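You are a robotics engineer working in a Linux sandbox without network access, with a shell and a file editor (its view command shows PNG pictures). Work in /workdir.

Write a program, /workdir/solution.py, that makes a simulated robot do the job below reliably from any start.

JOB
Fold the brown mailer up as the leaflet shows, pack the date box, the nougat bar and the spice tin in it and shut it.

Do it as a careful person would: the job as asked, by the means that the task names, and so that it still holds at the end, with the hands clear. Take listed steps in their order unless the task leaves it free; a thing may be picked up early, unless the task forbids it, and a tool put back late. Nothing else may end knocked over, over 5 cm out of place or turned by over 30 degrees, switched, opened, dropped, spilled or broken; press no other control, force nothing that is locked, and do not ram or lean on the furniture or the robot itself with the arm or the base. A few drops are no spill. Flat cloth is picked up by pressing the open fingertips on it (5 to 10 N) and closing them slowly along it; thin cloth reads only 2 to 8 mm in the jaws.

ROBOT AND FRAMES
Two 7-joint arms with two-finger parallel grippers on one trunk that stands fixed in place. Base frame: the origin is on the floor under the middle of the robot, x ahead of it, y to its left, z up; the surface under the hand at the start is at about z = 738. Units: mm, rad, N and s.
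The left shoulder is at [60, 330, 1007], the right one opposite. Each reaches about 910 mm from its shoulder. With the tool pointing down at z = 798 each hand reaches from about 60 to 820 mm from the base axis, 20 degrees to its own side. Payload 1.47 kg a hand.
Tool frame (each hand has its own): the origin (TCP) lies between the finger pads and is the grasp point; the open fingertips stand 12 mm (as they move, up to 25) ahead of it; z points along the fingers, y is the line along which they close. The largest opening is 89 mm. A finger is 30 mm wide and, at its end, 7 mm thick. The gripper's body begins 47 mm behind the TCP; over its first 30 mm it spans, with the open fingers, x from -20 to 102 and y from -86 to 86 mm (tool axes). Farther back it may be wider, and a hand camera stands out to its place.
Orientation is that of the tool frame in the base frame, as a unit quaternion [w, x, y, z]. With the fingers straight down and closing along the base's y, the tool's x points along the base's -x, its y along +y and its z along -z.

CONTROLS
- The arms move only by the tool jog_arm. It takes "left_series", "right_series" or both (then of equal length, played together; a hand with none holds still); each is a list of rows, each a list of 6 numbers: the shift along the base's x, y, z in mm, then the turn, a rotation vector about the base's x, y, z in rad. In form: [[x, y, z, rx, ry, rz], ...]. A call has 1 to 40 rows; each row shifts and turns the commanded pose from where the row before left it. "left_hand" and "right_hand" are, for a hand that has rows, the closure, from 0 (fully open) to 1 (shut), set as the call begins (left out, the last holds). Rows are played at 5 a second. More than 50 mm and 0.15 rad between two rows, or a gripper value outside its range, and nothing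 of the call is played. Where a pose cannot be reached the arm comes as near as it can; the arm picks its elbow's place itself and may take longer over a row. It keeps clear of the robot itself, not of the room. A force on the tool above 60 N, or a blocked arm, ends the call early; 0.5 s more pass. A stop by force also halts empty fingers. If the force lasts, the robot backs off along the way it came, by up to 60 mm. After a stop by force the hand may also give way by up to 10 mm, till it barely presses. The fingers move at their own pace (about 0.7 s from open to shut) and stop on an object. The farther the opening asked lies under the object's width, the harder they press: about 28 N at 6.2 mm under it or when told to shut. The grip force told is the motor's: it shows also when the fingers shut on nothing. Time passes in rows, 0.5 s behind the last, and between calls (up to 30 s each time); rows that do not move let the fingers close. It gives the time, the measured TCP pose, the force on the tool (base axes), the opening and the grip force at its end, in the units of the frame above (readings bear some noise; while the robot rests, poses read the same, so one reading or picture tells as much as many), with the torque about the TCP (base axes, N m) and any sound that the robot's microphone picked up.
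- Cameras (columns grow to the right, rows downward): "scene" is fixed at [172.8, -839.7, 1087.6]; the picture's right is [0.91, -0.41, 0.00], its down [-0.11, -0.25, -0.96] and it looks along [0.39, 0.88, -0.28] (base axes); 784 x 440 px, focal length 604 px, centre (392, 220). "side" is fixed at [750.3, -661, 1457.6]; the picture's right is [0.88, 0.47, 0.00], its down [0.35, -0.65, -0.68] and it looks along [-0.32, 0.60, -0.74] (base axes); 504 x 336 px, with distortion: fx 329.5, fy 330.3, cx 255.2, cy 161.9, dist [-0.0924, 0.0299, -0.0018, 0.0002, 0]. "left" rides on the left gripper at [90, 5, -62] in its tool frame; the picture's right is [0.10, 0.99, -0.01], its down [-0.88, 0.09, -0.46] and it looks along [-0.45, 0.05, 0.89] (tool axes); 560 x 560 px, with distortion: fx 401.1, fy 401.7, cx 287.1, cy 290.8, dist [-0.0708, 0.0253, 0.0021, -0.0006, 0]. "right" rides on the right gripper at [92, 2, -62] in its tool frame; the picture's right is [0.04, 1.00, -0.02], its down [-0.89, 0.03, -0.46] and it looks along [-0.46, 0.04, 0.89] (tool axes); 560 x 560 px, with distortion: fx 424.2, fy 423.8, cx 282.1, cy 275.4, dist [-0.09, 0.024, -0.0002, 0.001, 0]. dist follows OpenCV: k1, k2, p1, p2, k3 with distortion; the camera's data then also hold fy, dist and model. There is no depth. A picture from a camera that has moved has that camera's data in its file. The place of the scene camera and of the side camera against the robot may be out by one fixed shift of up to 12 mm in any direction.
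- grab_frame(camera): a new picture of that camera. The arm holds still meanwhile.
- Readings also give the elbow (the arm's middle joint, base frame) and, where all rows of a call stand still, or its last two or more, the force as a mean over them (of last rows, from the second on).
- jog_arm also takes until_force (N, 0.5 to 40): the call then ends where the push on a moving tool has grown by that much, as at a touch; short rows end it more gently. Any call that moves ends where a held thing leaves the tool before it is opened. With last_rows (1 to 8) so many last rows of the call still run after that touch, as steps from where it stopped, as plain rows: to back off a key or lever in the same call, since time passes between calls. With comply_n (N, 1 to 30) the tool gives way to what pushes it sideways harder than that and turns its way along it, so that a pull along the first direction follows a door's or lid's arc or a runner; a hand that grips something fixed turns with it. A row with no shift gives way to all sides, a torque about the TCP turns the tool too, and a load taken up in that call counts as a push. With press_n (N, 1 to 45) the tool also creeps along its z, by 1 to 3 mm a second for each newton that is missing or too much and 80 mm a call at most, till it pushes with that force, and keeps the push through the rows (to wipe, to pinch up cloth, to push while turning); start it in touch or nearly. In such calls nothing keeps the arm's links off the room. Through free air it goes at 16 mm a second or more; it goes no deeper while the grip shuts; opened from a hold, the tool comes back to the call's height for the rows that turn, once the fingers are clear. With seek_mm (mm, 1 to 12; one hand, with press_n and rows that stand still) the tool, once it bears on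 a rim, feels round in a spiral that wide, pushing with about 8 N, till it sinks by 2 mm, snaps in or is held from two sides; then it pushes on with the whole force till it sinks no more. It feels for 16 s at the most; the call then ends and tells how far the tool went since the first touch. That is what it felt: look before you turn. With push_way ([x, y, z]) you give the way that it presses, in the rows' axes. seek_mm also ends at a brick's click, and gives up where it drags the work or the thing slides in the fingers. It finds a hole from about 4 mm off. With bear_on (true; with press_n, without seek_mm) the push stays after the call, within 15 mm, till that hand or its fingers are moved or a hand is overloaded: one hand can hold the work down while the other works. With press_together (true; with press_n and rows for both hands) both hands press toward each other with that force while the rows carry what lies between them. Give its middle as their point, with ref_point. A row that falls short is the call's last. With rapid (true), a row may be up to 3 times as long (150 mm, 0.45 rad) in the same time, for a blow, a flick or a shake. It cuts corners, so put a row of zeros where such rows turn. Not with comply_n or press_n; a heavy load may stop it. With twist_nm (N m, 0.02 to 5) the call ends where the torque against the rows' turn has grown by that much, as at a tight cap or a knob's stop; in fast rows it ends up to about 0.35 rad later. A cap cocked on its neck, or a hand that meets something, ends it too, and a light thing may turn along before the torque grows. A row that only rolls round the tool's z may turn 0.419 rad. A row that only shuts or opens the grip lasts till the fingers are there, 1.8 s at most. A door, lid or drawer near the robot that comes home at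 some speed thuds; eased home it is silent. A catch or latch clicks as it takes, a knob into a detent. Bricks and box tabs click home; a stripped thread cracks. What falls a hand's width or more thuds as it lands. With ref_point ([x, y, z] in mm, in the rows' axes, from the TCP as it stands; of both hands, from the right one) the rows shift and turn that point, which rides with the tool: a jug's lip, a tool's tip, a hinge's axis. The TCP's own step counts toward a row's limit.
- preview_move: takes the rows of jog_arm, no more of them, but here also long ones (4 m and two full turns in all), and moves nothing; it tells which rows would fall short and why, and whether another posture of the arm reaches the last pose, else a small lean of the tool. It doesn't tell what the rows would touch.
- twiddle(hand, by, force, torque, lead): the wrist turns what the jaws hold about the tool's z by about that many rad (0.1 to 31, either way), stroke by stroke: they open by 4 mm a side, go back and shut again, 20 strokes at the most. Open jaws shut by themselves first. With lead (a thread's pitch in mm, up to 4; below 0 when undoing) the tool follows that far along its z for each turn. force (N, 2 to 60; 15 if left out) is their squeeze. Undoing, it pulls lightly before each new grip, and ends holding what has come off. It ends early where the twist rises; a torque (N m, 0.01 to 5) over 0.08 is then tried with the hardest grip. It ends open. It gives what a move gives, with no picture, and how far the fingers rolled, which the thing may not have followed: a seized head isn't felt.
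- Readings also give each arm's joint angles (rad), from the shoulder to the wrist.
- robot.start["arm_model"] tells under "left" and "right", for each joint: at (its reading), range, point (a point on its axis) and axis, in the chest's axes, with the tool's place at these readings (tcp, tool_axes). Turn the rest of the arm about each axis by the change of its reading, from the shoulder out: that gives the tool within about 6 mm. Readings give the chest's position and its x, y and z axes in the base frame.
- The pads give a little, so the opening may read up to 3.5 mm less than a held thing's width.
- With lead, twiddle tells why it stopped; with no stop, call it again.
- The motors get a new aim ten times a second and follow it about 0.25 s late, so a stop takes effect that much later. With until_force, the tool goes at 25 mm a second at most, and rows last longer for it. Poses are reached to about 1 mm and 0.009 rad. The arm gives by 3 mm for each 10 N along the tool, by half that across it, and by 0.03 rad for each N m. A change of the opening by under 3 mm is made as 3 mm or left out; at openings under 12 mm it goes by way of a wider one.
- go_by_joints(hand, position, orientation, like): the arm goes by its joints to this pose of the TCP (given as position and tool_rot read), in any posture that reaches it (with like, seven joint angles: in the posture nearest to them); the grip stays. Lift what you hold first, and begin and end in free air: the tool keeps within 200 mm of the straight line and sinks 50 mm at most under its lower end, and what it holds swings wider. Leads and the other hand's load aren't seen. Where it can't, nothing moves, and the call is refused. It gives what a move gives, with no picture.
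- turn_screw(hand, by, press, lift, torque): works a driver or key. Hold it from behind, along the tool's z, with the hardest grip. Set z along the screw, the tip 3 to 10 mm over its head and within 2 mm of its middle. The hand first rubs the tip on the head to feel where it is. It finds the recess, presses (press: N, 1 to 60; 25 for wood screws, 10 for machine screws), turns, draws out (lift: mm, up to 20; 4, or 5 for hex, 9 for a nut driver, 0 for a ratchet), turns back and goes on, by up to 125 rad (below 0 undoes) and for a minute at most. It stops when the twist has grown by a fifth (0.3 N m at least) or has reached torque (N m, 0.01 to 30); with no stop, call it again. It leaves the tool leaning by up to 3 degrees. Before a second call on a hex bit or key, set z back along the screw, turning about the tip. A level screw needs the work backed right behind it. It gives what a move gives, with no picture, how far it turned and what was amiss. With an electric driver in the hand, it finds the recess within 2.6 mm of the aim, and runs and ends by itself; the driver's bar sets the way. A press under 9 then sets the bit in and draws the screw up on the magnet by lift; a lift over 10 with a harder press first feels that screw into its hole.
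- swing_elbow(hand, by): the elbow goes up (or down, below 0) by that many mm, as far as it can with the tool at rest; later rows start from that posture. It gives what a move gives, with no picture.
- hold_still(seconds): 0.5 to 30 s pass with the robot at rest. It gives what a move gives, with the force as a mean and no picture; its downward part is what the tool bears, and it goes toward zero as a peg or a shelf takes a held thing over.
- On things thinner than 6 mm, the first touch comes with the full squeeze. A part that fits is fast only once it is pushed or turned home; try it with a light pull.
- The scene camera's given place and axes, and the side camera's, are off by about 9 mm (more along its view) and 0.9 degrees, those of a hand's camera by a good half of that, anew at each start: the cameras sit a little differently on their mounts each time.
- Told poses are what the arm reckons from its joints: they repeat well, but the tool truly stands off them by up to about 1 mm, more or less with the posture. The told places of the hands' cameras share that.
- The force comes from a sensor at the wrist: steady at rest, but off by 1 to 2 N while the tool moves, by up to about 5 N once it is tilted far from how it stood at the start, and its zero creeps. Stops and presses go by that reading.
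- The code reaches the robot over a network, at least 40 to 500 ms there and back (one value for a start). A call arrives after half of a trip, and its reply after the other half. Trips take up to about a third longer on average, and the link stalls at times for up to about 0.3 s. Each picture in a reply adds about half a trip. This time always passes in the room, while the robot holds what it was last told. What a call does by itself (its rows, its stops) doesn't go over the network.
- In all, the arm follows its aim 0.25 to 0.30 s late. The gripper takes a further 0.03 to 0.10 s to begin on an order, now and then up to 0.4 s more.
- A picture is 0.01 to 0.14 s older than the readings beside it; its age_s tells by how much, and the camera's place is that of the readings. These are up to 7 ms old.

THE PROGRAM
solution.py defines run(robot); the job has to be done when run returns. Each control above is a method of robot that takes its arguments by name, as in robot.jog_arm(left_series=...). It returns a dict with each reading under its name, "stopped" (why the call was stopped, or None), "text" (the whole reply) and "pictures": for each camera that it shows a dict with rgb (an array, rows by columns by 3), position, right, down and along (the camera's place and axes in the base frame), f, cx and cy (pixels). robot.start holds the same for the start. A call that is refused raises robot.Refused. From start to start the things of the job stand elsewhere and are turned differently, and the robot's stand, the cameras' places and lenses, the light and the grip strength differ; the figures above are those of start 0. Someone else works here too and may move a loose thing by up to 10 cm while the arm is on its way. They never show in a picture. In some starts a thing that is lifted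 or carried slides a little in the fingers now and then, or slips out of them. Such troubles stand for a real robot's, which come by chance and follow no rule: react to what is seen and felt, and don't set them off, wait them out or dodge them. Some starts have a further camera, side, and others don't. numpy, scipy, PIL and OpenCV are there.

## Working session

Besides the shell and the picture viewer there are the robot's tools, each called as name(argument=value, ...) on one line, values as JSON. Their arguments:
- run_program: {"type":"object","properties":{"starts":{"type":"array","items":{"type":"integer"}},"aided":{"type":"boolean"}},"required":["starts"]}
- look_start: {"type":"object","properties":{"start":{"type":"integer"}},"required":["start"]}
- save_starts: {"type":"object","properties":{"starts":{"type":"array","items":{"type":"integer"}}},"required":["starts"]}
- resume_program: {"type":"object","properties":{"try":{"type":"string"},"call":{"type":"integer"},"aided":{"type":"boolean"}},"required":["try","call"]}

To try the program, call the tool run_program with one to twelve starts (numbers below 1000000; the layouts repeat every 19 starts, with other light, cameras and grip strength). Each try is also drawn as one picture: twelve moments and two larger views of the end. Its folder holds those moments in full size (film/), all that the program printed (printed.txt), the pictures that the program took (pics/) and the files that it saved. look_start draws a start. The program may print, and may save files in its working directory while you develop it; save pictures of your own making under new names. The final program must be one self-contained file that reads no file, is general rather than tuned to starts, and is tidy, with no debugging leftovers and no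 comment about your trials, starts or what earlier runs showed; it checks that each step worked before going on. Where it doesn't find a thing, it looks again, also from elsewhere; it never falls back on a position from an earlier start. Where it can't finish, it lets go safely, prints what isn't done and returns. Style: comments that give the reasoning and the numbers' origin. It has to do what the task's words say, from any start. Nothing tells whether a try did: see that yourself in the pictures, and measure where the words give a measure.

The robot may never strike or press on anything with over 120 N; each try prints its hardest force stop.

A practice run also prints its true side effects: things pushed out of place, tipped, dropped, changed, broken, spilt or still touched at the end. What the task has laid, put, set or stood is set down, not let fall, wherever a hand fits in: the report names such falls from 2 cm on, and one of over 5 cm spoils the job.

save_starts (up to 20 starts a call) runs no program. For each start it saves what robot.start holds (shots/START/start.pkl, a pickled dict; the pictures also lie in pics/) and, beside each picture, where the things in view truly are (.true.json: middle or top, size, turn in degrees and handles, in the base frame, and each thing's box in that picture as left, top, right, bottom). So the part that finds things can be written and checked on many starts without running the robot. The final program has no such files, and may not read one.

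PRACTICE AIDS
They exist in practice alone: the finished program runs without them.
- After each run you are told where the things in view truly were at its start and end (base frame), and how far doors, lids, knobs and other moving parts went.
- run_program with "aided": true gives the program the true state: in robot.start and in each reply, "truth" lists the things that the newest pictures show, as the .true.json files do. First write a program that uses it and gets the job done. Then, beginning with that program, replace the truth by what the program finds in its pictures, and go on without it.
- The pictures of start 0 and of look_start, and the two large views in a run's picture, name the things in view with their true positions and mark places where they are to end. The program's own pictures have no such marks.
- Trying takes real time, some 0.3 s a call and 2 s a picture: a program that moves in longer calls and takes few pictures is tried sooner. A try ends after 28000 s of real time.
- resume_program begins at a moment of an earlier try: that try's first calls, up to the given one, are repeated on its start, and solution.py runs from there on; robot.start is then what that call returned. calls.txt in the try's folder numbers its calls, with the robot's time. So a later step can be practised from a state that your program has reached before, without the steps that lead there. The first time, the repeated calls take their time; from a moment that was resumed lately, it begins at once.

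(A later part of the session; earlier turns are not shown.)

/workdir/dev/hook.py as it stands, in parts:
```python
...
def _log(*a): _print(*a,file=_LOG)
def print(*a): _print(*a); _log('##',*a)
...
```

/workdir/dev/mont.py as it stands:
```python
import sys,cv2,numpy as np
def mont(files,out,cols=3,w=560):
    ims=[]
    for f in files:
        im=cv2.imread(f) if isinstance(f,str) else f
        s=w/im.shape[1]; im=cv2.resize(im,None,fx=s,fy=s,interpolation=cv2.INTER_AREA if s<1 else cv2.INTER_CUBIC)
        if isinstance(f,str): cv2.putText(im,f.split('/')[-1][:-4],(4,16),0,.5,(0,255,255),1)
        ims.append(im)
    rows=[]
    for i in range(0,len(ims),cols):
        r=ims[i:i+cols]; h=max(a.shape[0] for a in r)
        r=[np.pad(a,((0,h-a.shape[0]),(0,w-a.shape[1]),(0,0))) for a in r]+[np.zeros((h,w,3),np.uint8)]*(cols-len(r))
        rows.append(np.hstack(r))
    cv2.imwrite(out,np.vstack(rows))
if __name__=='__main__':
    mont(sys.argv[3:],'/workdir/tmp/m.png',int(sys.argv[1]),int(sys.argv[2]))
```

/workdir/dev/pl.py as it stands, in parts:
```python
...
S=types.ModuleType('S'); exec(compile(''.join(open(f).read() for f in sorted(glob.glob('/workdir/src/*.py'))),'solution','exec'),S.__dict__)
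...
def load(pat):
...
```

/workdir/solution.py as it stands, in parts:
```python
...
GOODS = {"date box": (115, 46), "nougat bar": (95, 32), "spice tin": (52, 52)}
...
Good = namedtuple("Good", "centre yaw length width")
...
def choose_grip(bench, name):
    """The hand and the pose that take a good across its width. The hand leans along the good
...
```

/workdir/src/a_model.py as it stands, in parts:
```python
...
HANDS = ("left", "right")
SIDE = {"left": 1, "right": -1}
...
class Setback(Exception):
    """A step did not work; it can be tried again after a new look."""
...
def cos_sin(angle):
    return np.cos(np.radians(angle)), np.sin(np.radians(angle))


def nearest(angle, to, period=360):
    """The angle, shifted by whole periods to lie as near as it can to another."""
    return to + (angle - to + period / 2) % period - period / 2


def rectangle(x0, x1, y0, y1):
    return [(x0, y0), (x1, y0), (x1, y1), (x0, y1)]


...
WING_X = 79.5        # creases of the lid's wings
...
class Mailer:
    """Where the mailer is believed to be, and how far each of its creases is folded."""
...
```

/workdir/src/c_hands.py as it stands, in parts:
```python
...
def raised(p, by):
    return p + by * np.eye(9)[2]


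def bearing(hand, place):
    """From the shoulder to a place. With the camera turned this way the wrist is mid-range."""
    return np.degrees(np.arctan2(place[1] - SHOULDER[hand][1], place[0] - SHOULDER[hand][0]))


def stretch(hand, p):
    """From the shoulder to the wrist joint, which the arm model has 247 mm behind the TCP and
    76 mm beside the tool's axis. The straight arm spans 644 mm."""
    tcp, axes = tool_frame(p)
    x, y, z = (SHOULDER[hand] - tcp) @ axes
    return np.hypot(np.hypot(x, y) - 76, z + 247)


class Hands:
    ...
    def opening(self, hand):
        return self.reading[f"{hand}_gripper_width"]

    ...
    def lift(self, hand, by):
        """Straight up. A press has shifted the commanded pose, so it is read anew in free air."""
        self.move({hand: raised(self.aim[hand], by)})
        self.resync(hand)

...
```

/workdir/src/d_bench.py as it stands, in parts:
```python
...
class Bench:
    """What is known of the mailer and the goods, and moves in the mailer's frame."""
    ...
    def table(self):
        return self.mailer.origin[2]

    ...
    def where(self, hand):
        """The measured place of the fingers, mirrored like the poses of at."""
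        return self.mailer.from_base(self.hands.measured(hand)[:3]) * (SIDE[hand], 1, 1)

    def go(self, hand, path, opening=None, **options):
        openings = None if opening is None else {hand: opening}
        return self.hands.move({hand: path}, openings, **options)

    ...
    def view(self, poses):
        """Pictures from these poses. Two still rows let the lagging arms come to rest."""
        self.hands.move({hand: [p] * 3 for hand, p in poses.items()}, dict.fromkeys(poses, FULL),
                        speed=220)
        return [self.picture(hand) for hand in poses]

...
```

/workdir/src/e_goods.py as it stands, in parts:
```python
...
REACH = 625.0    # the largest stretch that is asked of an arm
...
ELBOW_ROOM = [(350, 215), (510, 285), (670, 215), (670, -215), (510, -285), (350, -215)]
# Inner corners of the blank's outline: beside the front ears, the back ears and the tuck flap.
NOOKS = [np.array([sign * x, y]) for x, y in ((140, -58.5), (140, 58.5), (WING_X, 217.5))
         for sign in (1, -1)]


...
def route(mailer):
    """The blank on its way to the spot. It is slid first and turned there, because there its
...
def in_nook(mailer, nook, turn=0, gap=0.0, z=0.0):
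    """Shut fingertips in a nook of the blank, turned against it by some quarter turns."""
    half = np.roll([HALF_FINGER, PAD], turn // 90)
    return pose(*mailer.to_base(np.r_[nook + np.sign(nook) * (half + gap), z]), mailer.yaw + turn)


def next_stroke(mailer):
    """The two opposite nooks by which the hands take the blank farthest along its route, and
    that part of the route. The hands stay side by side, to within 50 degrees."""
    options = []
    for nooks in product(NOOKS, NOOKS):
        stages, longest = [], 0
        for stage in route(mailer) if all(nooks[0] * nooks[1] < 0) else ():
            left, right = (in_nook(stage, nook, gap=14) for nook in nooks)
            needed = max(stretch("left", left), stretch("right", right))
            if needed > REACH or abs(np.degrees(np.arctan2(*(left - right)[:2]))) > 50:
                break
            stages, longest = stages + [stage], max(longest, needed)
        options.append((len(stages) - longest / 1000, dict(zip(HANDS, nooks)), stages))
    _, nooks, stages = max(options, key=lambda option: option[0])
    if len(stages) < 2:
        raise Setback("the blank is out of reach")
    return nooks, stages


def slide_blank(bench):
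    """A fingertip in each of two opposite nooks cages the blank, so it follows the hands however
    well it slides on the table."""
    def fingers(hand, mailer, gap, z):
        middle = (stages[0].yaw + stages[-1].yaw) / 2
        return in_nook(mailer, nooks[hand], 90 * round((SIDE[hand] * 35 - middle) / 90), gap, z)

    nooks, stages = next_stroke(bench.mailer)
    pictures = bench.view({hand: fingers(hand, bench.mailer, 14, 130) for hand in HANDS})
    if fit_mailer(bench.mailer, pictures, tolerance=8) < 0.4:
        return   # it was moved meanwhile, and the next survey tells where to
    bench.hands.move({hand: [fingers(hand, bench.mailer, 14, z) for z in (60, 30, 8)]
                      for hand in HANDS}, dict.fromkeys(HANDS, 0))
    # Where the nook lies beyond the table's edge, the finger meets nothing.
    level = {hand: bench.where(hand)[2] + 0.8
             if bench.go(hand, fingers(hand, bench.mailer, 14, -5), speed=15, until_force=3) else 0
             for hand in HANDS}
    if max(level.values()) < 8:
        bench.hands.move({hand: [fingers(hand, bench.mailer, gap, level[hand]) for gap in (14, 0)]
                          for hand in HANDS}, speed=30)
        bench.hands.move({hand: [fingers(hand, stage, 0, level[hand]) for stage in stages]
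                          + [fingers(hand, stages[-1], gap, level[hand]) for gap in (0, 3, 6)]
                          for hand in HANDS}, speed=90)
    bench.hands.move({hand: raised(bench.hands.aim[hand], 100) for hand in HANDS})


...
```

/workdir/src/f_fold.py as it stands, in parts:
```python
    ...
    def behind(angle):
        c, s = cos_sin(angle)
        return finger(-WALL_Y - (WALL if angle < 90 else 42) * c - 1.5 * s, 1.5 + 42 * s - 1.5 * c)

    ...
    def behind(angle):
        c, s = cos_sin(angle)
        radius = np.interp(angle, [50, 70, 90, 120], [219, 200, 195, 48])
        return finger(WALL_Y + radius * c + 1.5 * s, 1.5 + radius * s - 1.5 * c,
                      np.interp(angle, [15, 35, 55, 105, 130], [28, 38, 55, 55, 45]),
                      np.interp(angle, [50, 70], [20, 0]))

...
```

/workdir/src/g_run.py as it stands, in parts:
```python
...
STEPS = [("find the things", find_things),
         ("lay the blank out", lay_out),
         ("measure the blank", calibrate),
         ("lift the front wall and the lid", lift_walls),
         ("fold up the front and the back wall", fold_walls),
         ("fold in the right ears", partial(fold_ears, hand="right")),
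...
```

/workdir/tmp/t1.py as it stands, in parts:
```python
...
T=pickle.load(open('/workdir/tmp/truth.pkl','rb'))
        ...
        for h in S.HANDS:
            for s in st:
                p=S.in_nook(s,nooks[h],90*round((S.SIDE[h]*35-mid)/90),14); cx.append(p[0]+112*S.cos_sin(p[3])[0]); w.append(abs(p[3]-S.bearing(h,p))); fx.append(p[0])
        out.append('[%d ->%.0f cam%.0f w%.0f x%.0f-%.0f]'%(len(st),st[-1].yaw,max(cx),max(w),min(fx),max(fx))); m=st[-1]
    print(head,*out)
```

```bash
cd /workdir; python - <<'E'
s=open('src/e_goods.py').read()
s=s.replace('''# Inner corners of the blank's outline: beside the front ears, the back ears and the tuck flap.
NOOKS = [np.array([sign * x, y]) for x, y in ((140, -58.5), (140, 58.5), (WING_X, 217.5))
         for sign in (1, -1)]
''','''# The four inner corners of the blank's outline, between the ears and the side flaps.
NOOKS = np.array(rectangle(-140, 140, -58.5, 58.5))
''')
a=s.index('def next_stroke'); b=s.index('    pictures = bench.view({hand: fingers(hand, bench.mailer, 14, 130)')
s=s[:a]+'''def next_stroke(mailer):
    """The two opposite nooks by which the hands take the blank farthest along its route, and
    that part of the route. The left hand stays left of the right one, so the arms never cross."""
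    options = []
    for nook in NOOKS:
        stages, longest = [], 0
        for stage in route(mailer):
            left, right = in_nook(stage, nook, gap=14), in_nook(stage, -nook, gap=14)
            needed = max(stretch("left", left), stretch("right", right))
            if needed > REACH or left[1] - right[1] < 80:
                break
            stages, longest = stages + [stage], max(longest, needed)
        options.append((len(stages) - longest / 1000, {"left": nook, "right": -nook}, stages))
    _, nooks, stages = max(options, key=lambda option: option[0])
    if len(stages) < 2:
        raise Setback("the blank is out of reach")
    return nooks, stages


def quarter_turn(hand, nook, stages):
    """The turn of the fingers in a nook that keeps the wrist within its range, and the camera,
    which sticks out by 112 mm, farthest from the leaflet ahead and the robot behind."""
    def awkward(turn):
        poses = [in_nook(stage, nook, turn) for stage in stages]
        return (max(155, *(abs(p[3] - bearing(hand, p)) for p in poses)),
                max(150, *(abs(p[0] + 112 * cos_sin(p[3])[0] - 480) for p in poses)),
                abs(poses[0][3] - SIDE[hand] * 90))

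    return min(range(-450, 271, 90), key=awkward)


def slide_blank(bench):
    """A fingertip in each of two opposite nooks cages the blank, so it follows the hands however
    well it slides on the table."""
    def fingers(hand, mailer, gap, z):
        return in_nook(mailer, nooks[hand], turns[hand], gap, z)

    nooks, stages = next_stroke(bench.mailer)
    turns = {hand: quarter_turn(hand, nooks[hand], stages) for hand in HANDS}
'''+s[b:]
open('src/e_goods.py','w').write(s)
t=open('tmp/t1.py').read()
t=t.replace("90*round((S.SIDE[h]*35-mid)/90)","q").replace("            for s in st:","            q=S.quarter_turn(h,nooks[h],st)\n            for s in st:").replace("cam%.0f w","cam%.0f-%.0f w").replace("max(cx),max(w)","min(cx),max(cx),max(w)")
open('tmp/t1.py','w').write(t)
E
cd dev; python ../tmp/t1.py
```

```text
 0  526  -83   13 ds     [23 ->90 cam431-589 w142 x325-673]
 1  469  206  -30 s      [27 ->8 cam400-623 w78 x289-640] [20 ->90 cam423-589 w146 x313-624]
 2  453 -156  -68 s      [28 ->11 cam399-623 w80 x289-645] [19 ->90 cam429-589 w143 x320-621]
 3  509  -17   79     ns [6 ->90 cam431-589 w117 x431-589]
 4  518   61  258 s   n  [28 ->169 cam399-623 w80 x289-644] [19 ->90 cam429-589 w143 x319-621]
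 5  557 -170  107 n      [19 ->90 cam431-589 w138 x431-589]
 6  457 -199  256 n      [35 ->168 cam399-623 w83 x289-646] [19 ->90 cam431-589 w143 x322-620]
 7  487   98  193 s      [12 ->168 cam399-649 w80 x289-646] [19 ->90 cam431-589 w143 x321-621]
 8  482 -111  -39 s      [18 ->11 cam399-623 w80 x289-644] [19 ->90 cam429-589 w144 x318-622]
 9  534   62  212     s  [18 ->168 cam399-669 w138 x289-646] [19 ->90 cam431-589 w143 x322-620]
10  449  -32  169 n      [24 ->90 cam408-589 w150 x298-621]
11  479   86  262 n   s  [28 ->169 cam399-623 w80 x289-645] [19 ->90 cam430-589 w143 x321-621]
12  449  134  -53 ds     [27 ->11 cam399-623 w80 x289-645] [19 ->90 cam430-589 w143 x320-621]
13  600  165  168     s  the blank is out of reach
14  456  -60   12 s      [20 ->90 cam417-589 w143 x307-620]
15  510  -46  -64        [24 ->11 cam399-623 w79 x289-644] [19 ->90 cam428-589 w144 x318-622]
16  548 -117   22 d      [23 ->90 cam431-589 w134 x352-675]
17  603   -1  118     s  [15 ->90 cam431-589 w134 x431-613]
18  476  -28  -84     n  [26 ->10 cam400-623 w79 x289-644] [19 ->90 cam428-589 w144 x318-622]
```

```bash
cd /workdir; python - <<'E'
s=open('src/e_goods.py').read()
s=s.replace('''# The four inner corners of the blank's outline, between the ears and the side flaps.
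NOOKS = np.array(rectangle(-140, 140, -58.5, 58.5))
''','''# Inner corners of the blank's outline: between the ears and the side flaps, and behind the wings.
NOOKS = np.array(rectangle(-140, 140, -58.5, 58.5) + [(WING_X, 217.5), (-WING_X, 217.5)])
''')
s=s.replace('''    for nook in NOOKS:
        stages, longest = [], 0
        for stage in route(mailer):
            left, right = in_nook(stage, nook, gap=14), in_nook(stage, -nook, gap=14)
''','''    for nooks in (pair for pair in product(NOOKS, NOOKS) if all(pair[0] * pair[1] < 0)):
        stages, spread = [], 0
        for stage in route(mailer):
            left, right = (in_nook(stage, nook, gap=14) for nook in nooks)
''').replace('''            needed = max(stretch("left", left), stretch("right", right))
            if needed > REACH or left[1] - right[1] < 80:
                break
            stages, longest = stages + [stage], max(longest, needed)
        options.append((len(stages) - longest / 1000, {"left": nook, "right": -nook}, stages))
''','''            spread = max(spread, abs(left[0] - MIDWAY), abs(right[0] - MIDWAY))
            if (spread > 230 or left[1] - right[1] < 80
                    or max(stretch("left", left), stretch("right", right)) > REACH):
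                break
            stages.append(stage)
        options.append((len(stages) - spread / 1000, dict(zip(HANDS, nooks)), stages))
''').replace("[0] - 480)","[0] - MIDWAY)").replace('''# Inner corners of''','''MIDWAY = 470.0   # the hands keep near this x, between the robot and the leaflet
# Inner corners of''')
open('src/e_goods.py','w').write(s)
t=open('tmp/t1.py').read()
t+='''
rng=np.random.default_rng(0); bad=0; N=[]
for i in range(190):
    k=i%19; t=T[k]['brown mailer']; d=rng.uniform(50,100)*np.array(S.cos_sin(rng.uniform(0,360))); m=S.Mailer([*(t['centre'][:2]+d),t['foot_top_z'][0]],S.nearest(t['yaw']+rng.uniform(-20,20),90)); m0=m
    for j in range(6):
        if np.linalg.norm((m.origin-S.SPOT)[:2])<14 and abs(m.yaw-90)<7: break
        try: m=S.next_stroke(m)[1][-1]
        except S.Setback as e: print(k,m0.origin.round(),round(m0.yaw),j); break
    N.append(j)
print(np.bincount(N))
'''
open('tmp/t1.py','w').write(t)
E
cd dev; time python ../tmp/t1.py
```

```text
 0  526  -83   13 ds     [23 ->90 cam376-593 w73 x264-589]
 1  469  206  -30 s      [44 ->90 cam348-623 w124 x251-679]
 2  453 -156  -68 s      [33 ->36 cam330-623 w141 x265-671] [14 ->90 cam431-589 w123 x398-589]
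 3  509  -17   79     ns [6 ->90 cam431-589 w117 x431-589]
 4  518   61  258 s   n  [28 ->169 cam399-623 w80 x289-644] [19 ->90 cam429-589 w143 x319-621]
 5  557 -170  107 n      [19 ->90 cam431-589 w138 x431-589]
 6  457 -199  256 n      [40 ->144 cam352-689 w99 x262-671] [14 ->90 cam431-589 w122 x401-589]
 7  487   98  193 s      [28 ->90 cam376-615 w87 x264-640]
 8  482 -111  -39 s      [23 ->35 cam330-623 w115 x265-671] [14 ->90 cam431-589 w123 x397-589]
 9  534   62  212 s      [23 ->144 cam330-683 w108 x263-671] [14 ->90 cam431-589 w122 x401-589]
10  449  -32  169 n      [24 ->90 cam408-589 w150 x298-621]
11  479   86  262 ns     [33 ->144 cam330-623 w153 x264-709] [14 ->90 cam431-589 w122 x399-589]
12  449  134  -53 ds     [32 ->36 cam330-623 w147 x264-671] [14 ->90 cam431-589 w123 x399-589]
13  600  165  168     s  [30 ->90 cam272-589 w153 x272-657]
14  456  -60   12 s      [20 ->90 cam417-589 w143 x307-620]
15  510  -46  -64 d      [29 ->35 cam330-623 w138 x265-688] [14 ->90 cam431-589 w123 x397-589]
16  548 -117   22 d      [23 ->90 cam376-590 w73 x264-589]
17  603   -1  118     s  [15 ->90 cam431-589 w134 x431-613]
18  476  -28  -84     n  [26 ->10 cam400-623 w79 x289-644] [19 ->90 cam428-589 w144 x318-622]
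13 [657. 155. 743.] 184 0
9 [580.  -3. 743.] 198 0
13 [588. 247. 743.] 176 0
16 [ 624. -162.  738.] 7 0
9 [585.  13. 743.] 195 0
1 [534. 250. 745.] -34 0
13 [608. 230. 743.] 174 0
[ 7 88 95]
real	0m2.919s
user	0m3.034s
sys	0m0.070s
```

```bash
cd /workdir; python - <<'E'
s=open('src/e_goods.py').read()
a=s.index('def next_stroke'); b=s.index('def quarter_turn')
s=s[:a]+'''def next_stroke(mailer):
    """The two opposite nooks by which the hands take the blank farthest along its route, and
    that part of the route. The left hand stays left of the right one, so the arms never cross.
    The nooks behind the wings swing out over the table's edge, so they are the last resort."""
    whole, options = route(mailer), []
    for choice in (NOOKS[:4], NOOKS):
        for nooks in (pair for pair in product(choice, choice) if all(pair[0] * pair[1] < 0)):
            stages = []
            for stage in whole:
                left, right = (in_nook(stage, nook, gap=14) for nook in nooks)
                needed = max(stretch("left", left), stretch("right", right))
                if needed > REACH or left[1] - right[1] < 80:
                    break
                stages.append(stage)
            options.append((len(stages) - needed / 1000, dict(zip(HANDS, nooks)), stages))
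        _, nooks, stages = max(options, key=lambda option: option[0])
        if len(stages) > 2:
            return nooks, stages
    raise Setback("the blank is out of reach")


'''+s[b:]
s=s.replace('MIDWAY = 470.0   # the hands keep near this x, between the robot and the leaflet\n','').replace('- MIDWAY)','- 480)')
s=s.replace('''    level = {hand: bench.where(hand)[2] + 0.8
             if bench.go(hand, fingers(hand, bench.mailer, 14, -5), speed=15, until_force=3) else 0
             for hand in HANDS}
''','''    level = dict.fromkeys(HANDS, 1.2)
    for hand in HANDS:
        if bench.go(hand, fingers(hand, bench.mailer, 14, -5), speed=15, until_force=3):
            level[hand] = bench.where(hand)[2] + 0.8
''')
open('src/e_goods.py','w').write(s)
E
cd dev; python ../tmp/t1.py | tail -12; cd ..; dev/mk last=2 tries=2
```

```text
11  479   86  262 ns     [28 ->169 cam399-623 w80 x289-645] [19 ->90 cam430-589 w143 x321-621]
12  449  134  -53 ds     [27 ->11 cam399-623 w80 x289-645] [19 ->90 cam430-589 w143 x320-621]
13  600  165  168     s  [30 ->90 cam376-670 w73 x264-647]
14  456  -60   12 s      [20 ->90 cam417-589 w143 x307-620]
15  510  -46  -64 d      [24 ->11 cam399-623 w79 x289-644] [19 ->90 cam428-589 w144 x318-622]
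16  548 -117   22 d      [23 ->90 cam431-589 w134 x352-675]
17  603   -1  118     s  [15 ->90 cam431-589 w134 x431-613]
18  476  -28  -84     n  [26 ->10 cam400-623 w79 x289-644] [19 ->90 cam428-589 w144 x318-622]
13 [657. 155. 743.] 184 0
13 [588. 247. 743.] 176 0
13 [608. 230. 743.] 174 0
[  3  75 112]
```

run_program(starts=[18,0], aided=true)

```text
start 18: the program ran to its end; ended at 216 s after 113 calls; force stops 0; side effects: none; picture: runs/028_start18/film.png
truly, at the start (base frame, mm): brown mailer middle [476.0, -28.0, 750.0], turned -84.0 degrees; date box middle [698.0, 354.0, 758.0], turned -34.0 degrees; brown mailer inside top [480.0, -28.0, 752.0], turned -84.0 degrees; nougat bar middle [491.0, -304.0, 757.0], turned -77.0 degrees; spice tin middle [816.0, -224.0, 757.0], turned -133.0 degrees; brown mailer left inner wall middle [456.0, 155.0, 750.0], turned to 0.0 degrees (shut 90.0, open 0.0); brown mailer left wall top middle [460.0, 123.0, 750.0], turned to 0.0 degrees (shut 90.0, open 0.0); brown mailer left outer wall middle [463.0, 91.0, 750.0], turned to -0.0 degrees (shut 90.0, open 0.0); brown mailer left front ear middle [380.0, 74.0, 750.0], turned to -0.0 degrees (shut 90.0, open 0.0); brown mailer right front ear middle [405.0, -149.0, 750.0], turned to -0.0 degrees (shut 90.0, open 0.0); brown mailer right inner wall middle [497.0, -211.0, 750.0], turned to 0.0 degrees (shut 90.0, open 0.0); brown mailer right wall top middle [493.0, -179.0, 750.0], turned to 0.0 degrees (shut 90.0, open 0.0); brown mailer right outer wall middle [490.0, -147.0, 750.0], turned to -0.0 degrees (shut 90.0, open 0.0); brown mailer left back ear middle [548.0, 93.0, 750.0], turned to 0.0 degrees (shut 90.0, open 0.0); brown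 mailer front wall middle [392.0, -37.0, 750.0], turned to 0.0 degrees (shut 90.0, open 0.0); brown mailer right back ear middle [573.0, -130.0, 750.0], turned to 0.0 degrees (shut 90.0, open 0.0)
truly, at the end (base frame, mm): brown mailer middle [509.0, 1.0, 750.0], turned 89.0 degrees; date box middle [698.0, 354.0, 758.0], turned -34.0 degrees; brown mailer inside top [505.0, 1.0, 752.0], turned 89.0 degrees; nougat bar middle [483.0, -329.0, 757.0], turned 0.0 degrees; spice tin middle [707.0, -293.0, 757.0], turned -87.0 degrees; brown mailer left inner wall middle [507.0, -183.0, 750.0], turned to 0.0 degrees (shut 90.0, open 0.0); brown mailer right inner wall middle [511.0, 185.0, 750.0], turned to 0.0 degrees (shut 90.0, open 0.0); brown mailer left wall top middle [507.0, -151.0, 750.0], turned to 0.0 degrees (shut 90.0, open 0.0); brown mailer right wall top middle [510.0, 154.0, 750.0], turned to 0.1 degrees (shut 90.0, open 0.0); brown mailer left outer wall middle [507.0, -119.0, 750.0], turned to -0.1 degrees (shut 90.0, open 0.0); brown mailer right outer wall middle [510.0, 121.0, 750.0], turned to -0.1 degrees (shut 90.0, open 0.0); brown mailer left front ear middle [592.0, -112.0, 750.0], turned to 0.0 degrees (shut 90.0, open 0.0); brown mailer right front ear middle [594.0, 113.0, 750.0], turned to -0.0 degrees (shut 90.0, open 0.0); brown mailer left back ear middle [423.0, -110.0, 750.0], turned to -0.1 degrees (shut 90.0, open 0.0); brown mailer right back ear middle [426.0, 115.0, 750.0], turned to 0.0 degrees (shut 90.0, open 0.0); brown mailer left lid wing middle [337.0, -98.0, 750.0], turned to 0.0 degrees (shut 90.0, open 0.0)
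truly, parts that move: brown mailer left inner wall turns from 90 (shut) to 0 (open) degrees: 0 at the start, 0 to 0 on the way, 0 at the end; brown mailer left wall top turns from 90 (shut) to 0 (open) degrees: 0 at the start, 0 to 0 on the way, 0 at the end; brown mailer left outer wall turns from 90 (shut) to 0 (open) degrees: -0 at the start, -0.1 to -0 on the way, -0.1 at the end; brown mailer left front ear turns from 90 (shut) to 0 (open) degrees: -0 at the start, -0 to -0 on the way, 0 at the end; brown mailer right front ear turns from 90 (shut) to 0 (open) degrees: -0 at the start, -0 to -0 on the way, -0 at the end; brown mailer right inner wall turns from 90 (shut) to 0 (open) degrees: 0 at the start, 0 to 0 on the way, 0 at the end; brown mailer right wall top turns from 90 (shut) to 0 (open) degrees: 0 at the start, 0 to 0.1 on the way, 0.1 at the end; brown mailer right outer wall turns from 90 (shut) to 0 (open) degrees: -0 at the start, -0.1 to -0 on the way, -0.1 at the end
The mailer is folded, packed and shut.

start 0: the program ran to its end; ended at 178 s after 94 calls; force stops 0; side effects: parcel dates broken; picture: runs/028_start0/film.png
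truly, at the start (base frame, mm): brown mailer middle [526.0, -83.0, 740.0], turned 13.0 degrees; date box middle [646.0, 200.0, 747.0], turned -87.0 degrees; brown mailer inside top [525.0, -79.0, 741.0], turned 13.0 degrees; nougat bar middle [544.0, -395.0, 747.0], turned -104.0 degrees; spice tin middle [423.0, -280.0, 748.0], turned 29.0 degrees; brown mailer tuck flap middle [470.0, 160.0, 740.0], turned to -0.0 degrees (shut 90.0, open 0.0); brown mailer lid middle [488.0, 82.0, 740.0], turned to -0.0 degrees (shut 90.0, open 0.0); brown mailer left lid wing middle [390.0, 60.0, 740.0], turned to 0.0 degrees (shut 90.0, open 0.0); brown mailer back wall middle [507.0, 0.0, 740.0], turned to -0.0 degrees (shut 90.0, open 0.0); brown mailer right lid wing middle [586.0, 105.0, 740.0], turned to 0.0 degrees (shut 90.0, open 0.0); brown mailer left back ear middle [398.0, -26.0, 740.0], turned to 0.0 degrees (shut 90.0, open 0.0); brown mailer right back ear middle [617.0, 24.0, 740.0], turned to 0.0 degrees (shut 90.0, open 0.0); brown mailer left outer wall middle [409.0, -110.0, 740.0], turned to -0.0 degrees (shut 90.0, open 0.0); brown mailer left front ear middle [436.0, -190.0, 740.0], turned to -0.0 degrees (shut 90.0, open 0.0); brown mailer left wall top middle [378.0, -117.0, 740.0], turned to -0.0 degrees (shut 90.0, open 0.0); brown mailer right outer wall middle [643.0, -56.0, 740.0], turned to -0.0 degrees (shut 90.0, open 0.0)
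truly, at the end (base frame, mm): brown mailer middle [511.0, 0.0, 740.0], turned 90.0 degrees; date box middle [689.0, 263.0, 747.0], turned -45.0 degrees; brown mailer inside top [507.0, 0.0, 741.0], turned 90.0 degrees; nougat bar middle [544.0, -395.0, 747.0], turned -104.0 degrees; spice tin middle [406.0, -305.0, 748.0], turned 30.0 degrees; brown mailer left inner wall middle [510.0, -184.0, 740.0], turned to 0.0 degrees (shut 90.0, open 0.0); brown mailer right inner wall middle [512.0, 184.0, 740.0], turned to 0.0 degrees (shut 90.0, open 0.0); brown mailer left wall top middle [510.0, -153.0, 740.0], turned to 0.2 degrees (shut 90.0, open 0.0); brown mailer right wall top middle [512.0, 152.0, 740.0], turned to 0.0 degrees (shut 90.0, open 0.0); brown mailer left outer wall middle [510.0, -120.0, 740.0], turned to -0.0 degrees (shut 90.0, open 0.0); brown mailer right outer wall middle [511.0, 120.0, 740.0], turned to -0.0 degrees (shut 90.0, open 0.0); brown mailer left front ear middle [594.0, -113.0, 740.0], turned to 0.2 degrees (shut 90.0, open 0.0); brown mailer right front ear middle [596.0, 112.0, 740.0], turned to 0.0 degrees (shut 90.0, open 0.0); brown mailer left back ear middle [426.0, -112.0, 740.0], turned to 0.0 degrees (shut 90.0, open 0.0); brown mailer right back ear middle [427.0, 113.0, 740.0], turned to 0.5 degrees (shut 90.0, open 0.0); brown mailer front wall middle [596.0, -1.0, 740.0], turned to -0.0 degrees (shut 90.0, open 0.0)
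truly, parts that move: brown mailer tuck flap turns from 90 (shut) to 0 (open) degrees: -0 at the start, -0 to -0 on the way, -0 at the end; brown mailer lid turns from 90 (shut) to 0 (open) degrees: -0 at the start, -0 to -0 on the way, 0 at the end; brown mailer left lid wing turns from 90 (shut) to 0 (open) degrees: 0 at the start, 0 to 0 on the way, 0 at the end; brown mailer back wall turns from 90 (shut) to 0 (open) degrees: -0 at the start, -0 to -0 on the way, -0 at the end; brown mailer right lid wing turns from 90 (shut) to 0 (open) degrees: 0 at the start, 0 to 0 on the way, 0 at the end; brown mailer left back ear turns from 90 (shut) to 0 (open) degrees: 0 at the start, 0 to 0 on the way, 0 at the end; brown mailer right back ear turns from 90 (shut) to 0 (open) degrees: 0 at the start, 0 to 0.5 on the way, 0.5 at the end; brown mailer left outer wall turns from 90 (shut) to 0 (open) degrees: -0 at the start, -0 to -0 on the way, -0 at the end
Setback while trying to lay the blank out: the date box isn't in the hand
The mailer is folded, packed and shut.
```

```bash
cd /workdir; grep -h "pick_up\|put_down\|set_aside\|^##\|calib \|let_go" runs/028_start0/log.txt | cut -c1-170; grep -h "^@" runs/028_start0/log.txt | cut -c1-120 | head -24; echo; grep -h "pick_up\|put_down\|set_aside\|^##\|calib " runs/028_start18/log.txt | cut -c1-170
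```

```text
 20 pick_up:715 t40 L[178.8 248.3 128.3]F[-0 -0 0]w88.7/0 
 22 pick_up:715 t42 L[170.5 243.8 58.2]F[0 -0 0]w88.7/0 
 24 pick_up:730 t45 L[170.1 242.7 11.9]F[-0 -0 0]w69.9/0 
 25 pick_up:734/grip t47 L[170.4 242.6 6.6]F[0 -1 0]w40.3/0 heard: crack
 26 pick_up:734/grip t49 L[169.9 242.8 5.7]F[-0 -0 0]w38.3/6 
 27 pick_up:734/grip t51 L[170.1 243.0 6.2]F[-0 -0 0]w34.8/6 
 28 pick_up:737 t52 L[170.0 242.8 36.5]F[-0 -0 -1]w34.5/6 
## Setback while trying to lay the blank out: the date box isn't in the hand
 29 let_go:650/grip t54 L[170.0 242.6 37.9]F[-0 -0 0]w48.4/0 
 30 let_go:654 t56 L[170.0 241.6 118.4]F[-0 -0 0]w48.4/0 
 31 let_go:650/grip t57 R[-71.5 -167.6 342.4]F[-0 -0 0]w88.7/0 
 32 let_go:658 t59 L[228.9 117.0 133.5]F[0 -0 0]w48.4/0 left hand OOR: row 8 (row 8: the arm is stretched; short by 12.0 mm and 0.0 rad)
 33 let_go:658 t63 R[-230.2 -30.8 161.9]F[-0 -0 -0]w88.7/0 
 41 pick_up:715 t81 L[176.1 248.6 130.6]F[-0 -0 0]w88.4/0 
 43 pick_up:715 t82 L[166.3 244.6 60.0]F[0 -0 0]w88.4/0 
 45 pick_up:730 t85 L[166.7 243.1 11.5]F[0 -0 0]w60.3/0 
 46 pick_up:734/grip t86 L[166.7 243.1 9.4]F[-1 0 3]w34.5/10 
 47 pick_up:737 t88 L[166.4 243.0 38.5]F[0 -1 -1]w34.5/10 
 48 set_aside:828 t90 L[231.4 294.8 37.8]F[-0 -0 -1]w34.5/10 
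 49 put_down:746 t92 L[232.3 294.5 9.2]F[-2 1 6]w34.5/11 
 50 put_down:749/grip t94 L[232.4 294.5 10.2]F[-0 -0 0]w44.1/0 
 51 set_aside:833 t96 L[231.0 295.2 129.4]F[-0 -0 -0]w44.1/0 
 53 pick_up:715 t103 R[-145.0 -169.5 128.6]F[-0 -0 -0]w88.7/0 
 55 pick_up:715 t105 R[-149.2 -169.6 58.6]F[-0 0 -0]w88.7/0 
 57 pick_up:730 t107 R[-146.9 -170.7 12.4]F[-0 -0 -0]w71.9/0 
 58 pick_up:734/grip t110 R[-146.6 -170.9 8.6]F[-0 -0 -0]w49.9/28 
 59 pick_up:737 t111 R[-147.6 -170.7 38.5]F[-0 -0 -1]w49.9/27 
 60 set_aside:828 t112 R[-169.4 -196.1 38.4]F[-0 -0 -0]w49.9/27 
 61 put_down:746 t114 R[-168.5 -197.3 8.7]F[-0 -0 0]w49.6/28 stopped in row 2 (right hand): touch
 62 put_down:749/grip t116 R[-169.2 -196.6 10.2]F[-0 -0 -0]w58.3/0 
 63 set_aside:833 t118 R[-171.5 -196.3 130.4]F[-1 -0 -0]w58.3/0 
@94 calib [-2.4 1.4 -6.8 0.2 0.4 0.0] [-0.2 1.7 -10.9 0.0 -0.4 -0.6] [510.3 0.2 738.5 89.7] err[-0.3 0.2 -0.1] sh[0.73] 
## The mailer is folded, packed and shut.
## end t178 real 168 cpu 13
@8 date box [650 203 93 115 46] err[3.9 3.1 -0.2 -0.4 -0.4]
@8 nougat bar [546 -395 76 86 32] err[2.1 0.4 0.2 -3.6 1.8]
@8 spice tin [428 -278 48 50 49] err[5.2 2.2 0.0 0.1 -1.1]
@8 survey [530.8 -79.9 738.0 13.1] err[4.6 3.3 -0.0] sh[0.58] 
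@18 date box [650 203 93 114 46] err[3.6 3.2 -0.2 -0.6 -0.4]
@18 nougat bar [546 -395 77 86 32] err[2.3 0.5 0.6 -3.7 2.0]
@18 spice tin [428 -277 95 50 49] err[4.7 2.7 0.0 0.1 -1.4]
@18 survey [531.2 -79.6 738.5 13.1] err[4.6 3.4 0.3] sh[0.57] 
@21 date box [642 197 93 110 45] err[-3.7 -3.1 0.1 -4.9 -0.8]
@23 date box [642 195 93 108 44] err[-3.8 -4.6 -0.3 -7.3 -2.1]
@39 date box [646 203 93 114 36] err[3.8 3.6 -0.3 -0.6 -10.0]
@39 nougat bar [546 -394 76 88 33] err[2.4 0.6 0.4 -2.0 2.7]
@39 spice tin [428 -278 48 50 49] err[4.7 2.3 0.0 0.0 -1.3]
@39 survey [531.4 -79.6 738.5 13.0] err[4.8 3.4 0.3] sh[0.57] 
@42 date box [638 196 93 111 36] err[-3.9 -2.9 0.4 -4.4 -10.5]
@44 date box [638 195 93 107 34] err[-3.8 -4.3 0.2 -7.6 -11.6]
@54 spice tin [424 -279 32 48 47] err[0.6 1.2 0.0 -2.2 -3.3]
@56 spice tin [426 -280 116 46 46] err[2.9 0.2 0.0 -4.2 -4.3]
@69 date box [692 265 135 113 36] err[3.0 2.2 0.1 -1.9 -9.9]
@69 nougat bar [547 -395 77 86 32] err[2.8 0.2 0.5 -3.5 1.9]
@69 spice tin [411 -306 138 50 49] err[4.6 -1.4 -0.0 -0.4 -0.8]
@69 survey [531.3 -79.7 738.5 13.0] err[4.7 3.3 0.3] sh[0.56] 
@84 date box [692 265 135 113 36] err[2.9 2.0 -0.1 -1.7 -9.8]
@84 nougat bar [547 -395 76 88 33] err[2.6 0.1 0.4 -2.0 2.8]

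 65 pick_up:715 t136 R[-304.8 15.6 130.4]F[-0 -0 -0]w88.8/0 
 67 pick_up:715 t138 R[-307.5 15.1 60.9]F[-0 -0 -0]w88.8/0 
 69 pick_up:730 t140 R[-311.7 13.4 11.0]F[-0 -0 -0]w56.0/0 
 70 pick_up:734/grip t142 R[-311.6 13.2 8.5]F[-0 -0 -0]w32.8/17 
 71 pick_up:737 t144 R[-311.9 14.0 38.3]F[-0 -0 -1]w32.8/16 
 72 set_aside:828 t147 R[-331.6 16.0 37.9]F[0 -0 -1]w32.8/16 
 73 put_down:746 t149 R[-330.6 15.2 8.4]F[-0 -0 -0]w32.4/16 stopped in row 2 (right hand): touch
 74 put_down:749/grip t150 R[-331.0 16.5 9.3]F[0 -0 -0]w42.0/0 
 75 set_aside:833 t152 R[-332.8 14.7 128.7]F[-0 0 -0]w42.0/0 
 77 pick_up:715 t159 R[-227.6 -297.8 129.5]F[0 -1 -0]w88.8/0 
 79 pick_up:715 t161 R[-223.0 -309.5 59.5]F[0 -0 -0]w88.8/0 
 87 pick_up:715 t172 R[-284.6 -248.6 128.8]F[-0 -0 -1]w88.8/0 
 89 pick_up:715 t174 R[-284.9 -249.1 58.9]F[-0 -0 -0]w88.8/0 
 91 pick_up:730 t177 R[-284.7 -253.7 12.6]F[-0 -0 0]w70.0/0 
 92 pick_up:734/grip t178 R[-284.6 -254.0 8.7]F[0 -0 -0]w50.4/24 
 93 pick_up:737 t180 R[-284.9 -253.9 38.3]F[0 -0 -1]w50.4/24 
 94 set_aside:828 t182 R[-288.8 -204.4 38.2]F[0 -0 -1]w50.4/24 
 95 put_down:746 t184 R[-289.0 -205.7 8.8]F[0 -0 0]w50.4/24 stopped in row 2 (right hand): touch
 96 put_down:749/grip t186 R[-289.4 -205.0 10.2]F[-0 -0 0]w59.2/0 
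 97 set_aside:833 t188 R[-289.6 -204.6 129.8]F[-0 -1 -0]w59.2/0 
@113 calib [0.5 0.9 1.7 -0.0 0.1 -0.0] [1.9 5.1 -16.6 -0.6 0.3 0.3] [507.9 1.1 748.7 89.3] err[-0.9 -0.3 -0.1] sh[0.73] 
## The mailer is folded, packed and shut.
## end t216 real 205 cpu 15
```

```bash
cd /workdir; grep -h "^@6[68]\|^@90" runs/028_start18/log.txt | cut -c1-120; cat > tmp/x.py <<'E'
def _exp(bench):
    H=bench.hands
    for name in GOODS:
        if name=='date box': hand='left'
        else:
            t=_P.T[name] if name in _P.T else None
            bench.goods[name]={'nougat bar':Good(np.array([544.,-395]),76,90,30),'spice tin':Good(np.array([423.,-280]),0,50,50)}[name]
            hand,grip=choose_grip(bench,name)
            bench.go(hand,[raised(grip,90),raised(grip,60),grip],bench.goods[name].width+25)
        w={'date box':46,'nougat bar':30,'spice tin':50}[name]; out=[]
        for u in np.arange(-1.5,8,.5 if name!='spice tin' else 1):
            H.grip(hand,w+4.5); H.grip(hand,w-u)
            out.append('%.1f:%.1f/%.1f%s'%(w-u,H.opening(hand),H.reading[hand+'_finger_force'],'!'*('crack' in H.reading['text'])))
            if 'crack' in H.reading['text']: break
        _log('##',name,*out)
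        H.grip(hand,w+20); H.lift(hand,100)
Bench.bare=lambda s,p:np.ones(len(p))
STEPS[1]=('exp',_exp)
E
dev/mk first=1 last=1 tries=1 run=028_start0 extra=tmp/x.py
```

```text
@66 nougat bar [492 -306 104 88 31] err[0.5 -1.7 0.5 -10.1 -1.7]
@68 nougat bar [493 -311 103 84 29] err[1.8 -6.6 0.3 -14.0 -3.5]
@90 spice tin [759 -286 128 44 44] err[6.4 1.0 0.0 -6.7 -6.9]
resume at call 12
```

resume_program(try="028_start0", call=24, aided=true)

```text
start 0: the program ran to its end; ended at 195 s after 106 calls; force stops 0; side effects: parcel dates broken; picture: runs/029_start0/film.png
truly, at the start (base frame, mm): brown mailer middle [526.0, -83.0, 740.0], turned 13.0 degrees; date box middle [646.0, 200.0, 747.0], turned -87.0 degrees; brown mailer inside top [525.0, -79.0, 741.0], turned 13.0 degrees; nougat bar middle [544.0, -395.0, 747.0], turned -104.0 degrees; spice tin middle [423.0, -280.0, 748.0], turned 29.0 degrees; brown mailer tuck flap middle [470.0, 160.0, 740.0], turned to -0.0 degrees (shut 90.0, open 0.0); brown mailer lid middle [488.0, 82.0, 740.0], turned to -0.0 degrees (shut 90.0, open 0.0); brown mailer left lid wing middle [390.0, 60.0, 740.0], turned to 0.0 degrees (shut 90.0, open 0.0); brown mailer back wall middle [507.0, 0.0, 740.0], turned to -0.0 degrees (shut 90.0, open 0.0); brown mailer right lid wing middle [586.0, 105.0, 740.0], turned to 0.0 degrees (shut 90.0, open 0.0); brown mailer left back ear middle [398.0, -26.0, 740.0], turned to 0.0 degrees (shut 90.0, open 0.0); brown mailer right back ear middle [617.0, 24.0, 740.0], turned to 0.0 degrees (shut 90.0, open 0.0); brown mailer left outer wall middle [409.0, -110.0, 740.0], turned to -0.0 degrees (shut 90.0, open 0.0); brown mailer left front ear middle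 [436.0, -190.0, 740.0], turned to -0.0 degrees (shut 90.0, open 0.0); brown mailer left wall top middle [378.0, -117.0, 740.0], turned to -0.0 degrees (shut 90.0, open 0.0); brown mailer right outer wall middle [643.0, -56.0, 740.0], turned to -0.0 degrees (shut 90.0, open 0.0)
truly, at the end (base frame, mm): brown mailer middle [527.0, -83.0, 740.0], turned 13.0 degrees; date box middle [643.0, 199.0, 747.0], turned -87.0 degrees; brown mailer inside top [526.0, -79.0, 741.0], turned 13.0 degrees; nougat bar middle [544.0, -395.0, 747.0], turned -104.0 degrees; spice tin middle [422.0, -279.0, 748.0], turned 31.0 degrees; brown mailer left front ear middle [436.0, -190.0, 740.0], turned to 0.0 degrees (shut 90.0, open 0.0); brown mailer right lid wing middle [587.0, 106.0, 740.0], turned to 0.0 degrees (shut 90.0, open 0.0); brown mailer front wall middle [546.0, -166.0, 740.0], turned to 0.0 degrees (shut 90.0, open 0.0); brown mailer left wall top middle [378.0, -117.0, 740.0], turned to -0.0 degrees (shut 90.0, open 0.0); brown mailer left outer wall middle [410.0, -110.0, 740.0], turned to 0.0 degrees (shut 90.0, open 0.0); brown mailer right back ear middle [617.0, 24.0, 740.0], turned to 0.0 degrees (shut 90.0, open 0.0); brown mailer left inner wall middle [347.0, -124.0, 740.0], turned to -0.0 degrees (shut 90.0, open 0.0); brown mailer tuck flap middle [471.0, 160.0, 740.0], turned to -0.0 degrees (shut 90.0, open 0.0); brown mailer lid middle [489.0, 82.0, 740.0], turned to 0.0 degrees (shut 90.0, open 0.0); brown mailer back wall middle [507.0, 1.0, 740.0], turned to -0.0 degrees (shut 90.0, open 0.0); brown mailer right inner wall middle [706.0, -42.0, 740.0], turned to -0.0 degrees (shut 90.0, open 0.0)
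truly, parts that move: brown mailer tuck flap turns from 90 (shut) to 0 (open) degrees: -0 at the start, -0 to -0 on the way, -0 at the end; brown mailer lid turns from 90 (shut) to 0 (open) degrees: -0 at the start, -0 to -0 on the way, 0 at the end; brown mailer left lid wing turns from 90 (shut) to 0 (open) degrees: 0 at the start, 0 to 0 on the way, 0 at the end; brown mailer back wall turns from 90 (shut) to 0 (open) degrees: -0 at the start, -0 to -0 on the way, -0 at the end; brown mailer right lid wing turns from 90 (shut) to 0 (open) degrees: 0 at the start, 0 to 0 on the way, 0 at the end; brown mailer left back ear turns from 90 (shut) to 0 (open) degrees: 0 at the start, 0 to 0 on the way, 0 at the end; brown mailer right back ear turns from 90 (shut) to 0 (open) degrees: 0 at the start, 0 to 0 on the way, 0 at the end; brown mailer left outer wall turns from 90 (shut) to 0 (open) degrees: -0 at the start, -0 to -0 on the way, 0 at the end
The mailer is folded, packed and shut.
```

```bash
cd /workdir; grep -h "^##" runs/029*/log.txt
```

```text
## date box 47.5:48.1/0.1 47.0:46.7/0.1 46.5:46.7/0.0 46.0:46.1/0.2 45.5:46.1/0.1 45.0:45.5/1.3 44.5:45.2/2.1 44.0:44.4/0.1 43.5:43.2/0.1 43.0:43.2/0.0 42.5:42.3/0.1 42.0:42.3/0.0 41.5:41.2/0.1 41.0:41.2/0.0 40.5:40.3/0.1 40.0:40.3/0.1 39.5:39.7/0.7 39.0:39.7/0.4 38.5:38.3/0.0
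## nougat bar 31.5:31.9/0.0 31.0:30.7/0.2 30.5:30.7/0.1 30.0:29.9/0.2 29.5:29.9/2.2 29.0:29.9/2.5 28.5:29.9/5.7 28.0:29.9/5.7 27.5:29.6/7.4 27.0:29.6/9.5 26.5:29.6/10.6 26.0:29.6/14.9 25.5:29.6/14.6 25.0:29.6/16.1 24.5:29.6/16.7 24.0:29.6/17.3 23.5:29.3/23.9 23.0:29.3/26.3 22.5:29.3/26.8
## spice tin 51.5:51.3/0.1 50.5:50.5/0.2 49.5:49.9/0.5 48.5:49.9/1.8 47.5:49.9/17.7 46.5:49.9/17.6 45.5:49.9/17.3 44.5:49.9/16.5 43.5:49.9/24.0 42.5:49.6/27.3
## The mailer is folded, packed and shut.
## end t195 real 126 cpu 1
```

```bash
cd /workdir; grep -n "heard" runs/029*/log.txt | cut -c1-150; sed -n 10,24p runs/029*/log.txt | cut -c1-120; sed -n 34,42p runs/029*/log.txt | cut -c1-120; ls runs/029*; python - <<'E'
import pickle
T=pickle.load(open('/workdir/tmp/truth.pkl','rb'))
print({tuple(T[k]['date box']['size']) for k in T if 'date box' in T[k]}); print(T[0]['date box'])
E
python dev/pl.py '028_start0' 3 420 23 44 42
```

```text
17: 28 _exp:1574/grip t66 L[169.9 242.5 6.9]F[0 -0 0]w44.4/0 heard: crack | stopped in row 2 (left hand): the held thing left the tool
 21 _exp:1574/grip t56 L[170.8 243.0 8.2]F[0 -0 0]w50.8/0 
 22 _exp:1574/grip t57 L[170.8 243.0 7.6]F[0 -0 0]w46.1/0 
 23 _exp:1574/grip t58 L[170.8 243.0 8.2]F[0 -0 0]w50.8/0 
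 24 _exp:1574/grip t60 L[170.8 243.0 7.5]F[0 -0 0]w45.5/1 
 25 _exp:1574/grip t61 L[170.8 243.0 8.3]F[0 -0 0]w50.5/0 
 26 _exp:1574/grip t62 L[170.3 242.1 7.5]F[0 -0 1]w45.2/2 
 27 _exp:1574/grip t64 L[170.3 242.1 8.2]F[0 -0 0]w49.9/0 
 28 _exp:1574/grip t66 L[169.9 242.5 6.9]F[0 -0 0]w44.4/0 heard: crack | stopped in row 2 (left hand): the held thing le
 29 _exp:1574/grip t67 L[171.1 243.2 7.1]F[-0 -0 0]w44.4/0 
 30 _exp:1574/grip t68 L[170.9 243.2 7.9]F[-0 -0 0]w50.5/0 
 31 _exp:1574/grip t69 L[171.0 243.2 6.9]F[-0 -0 0]w43.2/0 
 32 _exp:1574/grip t71 L[170.9 243.2 7.9]F[-0 -0 0]w50.5/0 
 33 _exp:1574/grip t72 L[171.0 243.2 6.9]F[-0 -0 0]w43.2/0 
 34 _exp:1574/grip t73 L[170.9 243.2 7.9]F[-0 -0 0]w50.5/0 
 35 _exp:1574/grip t75 L[171.0 243.2 6.8]F[-0 -0 0]w42.3/0 
 45 _exp:1574/grip t88 L[171.0 243.2 6.6]F[-0 -0 0]w40.3/0 
 46 _exp:1574/grip t89 L[170.9 243.2 7.9]F[-0 -0 0]w50.5/0 
 47 _exp:1574/grip t91 L[171.0 243.2 6.5]F[-0 -0 0]w39.7/1 
 48 _exp:1574/grip t92 L[170.9 243.2 7.9]F[-0 -0 0]w50.5/0 
 49 _exp:1574/grip t93 L[171.0 243.2 6.5]F[-0 -0 0]w39.7/0 
 50 _exp:1574/grip t95 L[170.9 243.2 7.9]F[-0 -0 0]w50.8/0 
 51 _exp:1574/grip t96 L[171.1 243.1 6.7]F[-0 -0 0]w38.3/0 stopped in row 2 (left hand): the held thing left the tool
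 52 _exp:1574/grip t98 L[171.1 243.1 6.7]F[-0 -0 0]w38.3/0 
## date box 47.5:48.1/0.1 47.0:46.7/0.1 46.5:46.7/0.0 46.0:46.1/0.2 45.5:46.1/0.1 45.0:45.5/1.3 44.5:45.2/2.1 44.0:44.4/
calls.txt
film
film.png
log.txt
printed.txt
solution.py
states.json
{(115.0, 46.0, 18.0)}
{'name': 'date box', 'centre': [646.0, 200.0, 747.0], 'size': [115.0, 46.0, 18.0], 'yaw': -87.0, 'tilt': 0, 'foot_top_z': [738.0, 756.0], 'box': [278, 366, 389, 413]}
```

View /workdir/tmp/m.png

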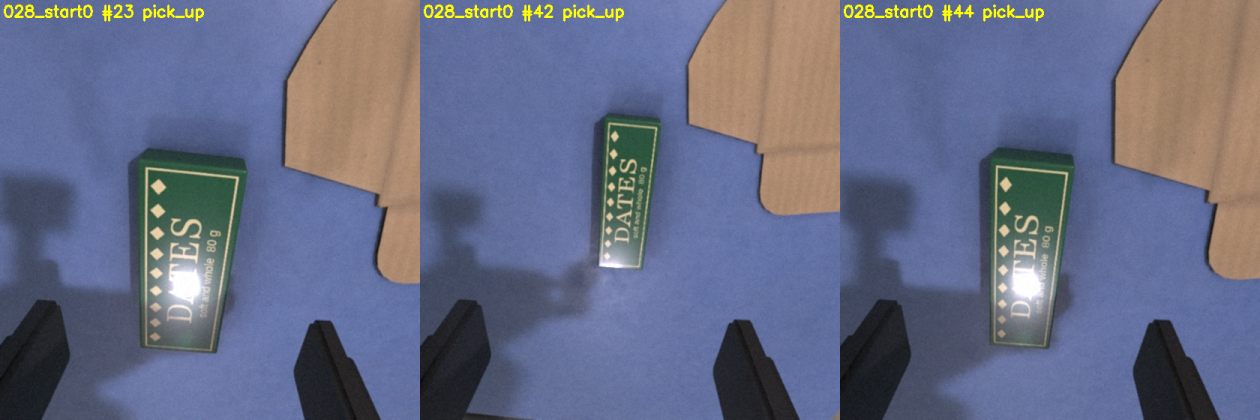

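```bash
cd /workdir; cat > tmp/x.py <<'E'
def _exp(bench):
    H=bench.hands
    H.lift('left',100)
    def scan(tag,hand,cmds,back):
        out=[]
        for c in cmds:
            if back: H.grip(hand,c+back)
            H.grip(hand,c)
            out.append('%.1f:%.1f/%.1f'%(c,H.opening(hand),H.reading[hand+'_finger_force']))
        _log('##',tag,*out)
    scan('free','left',np.arange(46,43.9,-.15),4)
    scan('small','left',[50,49.5,49,48,47.8,46,44,43.9,44.5,46.5,46.4,40,39,38,37,36,35],0)
    name='spice tin'; bench.goods[name]=Good(np.array([423.,-280]),0,50,50)
    hand,grip=choose_grip(bench,name)
    bench.go(hand,[raised(grip,90),raised(grip,60),grip],70)
    scan('tin',hand,np.arange(50.2,47.6,-.1),4)
    name='nougat bar'; H.grip(hand,70); H.lift(hand,100); bench.goods[name]=Good(np.array([544.,-395]),76,90,30)
    hand,grip=choose_grip(bench,name)
    bench.go(hand,[raised(grip,90),raised(grip,60),grip],50)
    scan('nougat',hand,np.arange(30.2,27.6,-.1),4)
    _log(H.reading['text'])
Bench.bare=lambda s,p:np.ones(len(p))
STEPS[1]=('exp',_exp)
E
dev/mk first=1 last=1 tries=1 run=028_start0 extra=tmp/x.py
```

```text
resume at call 12
```

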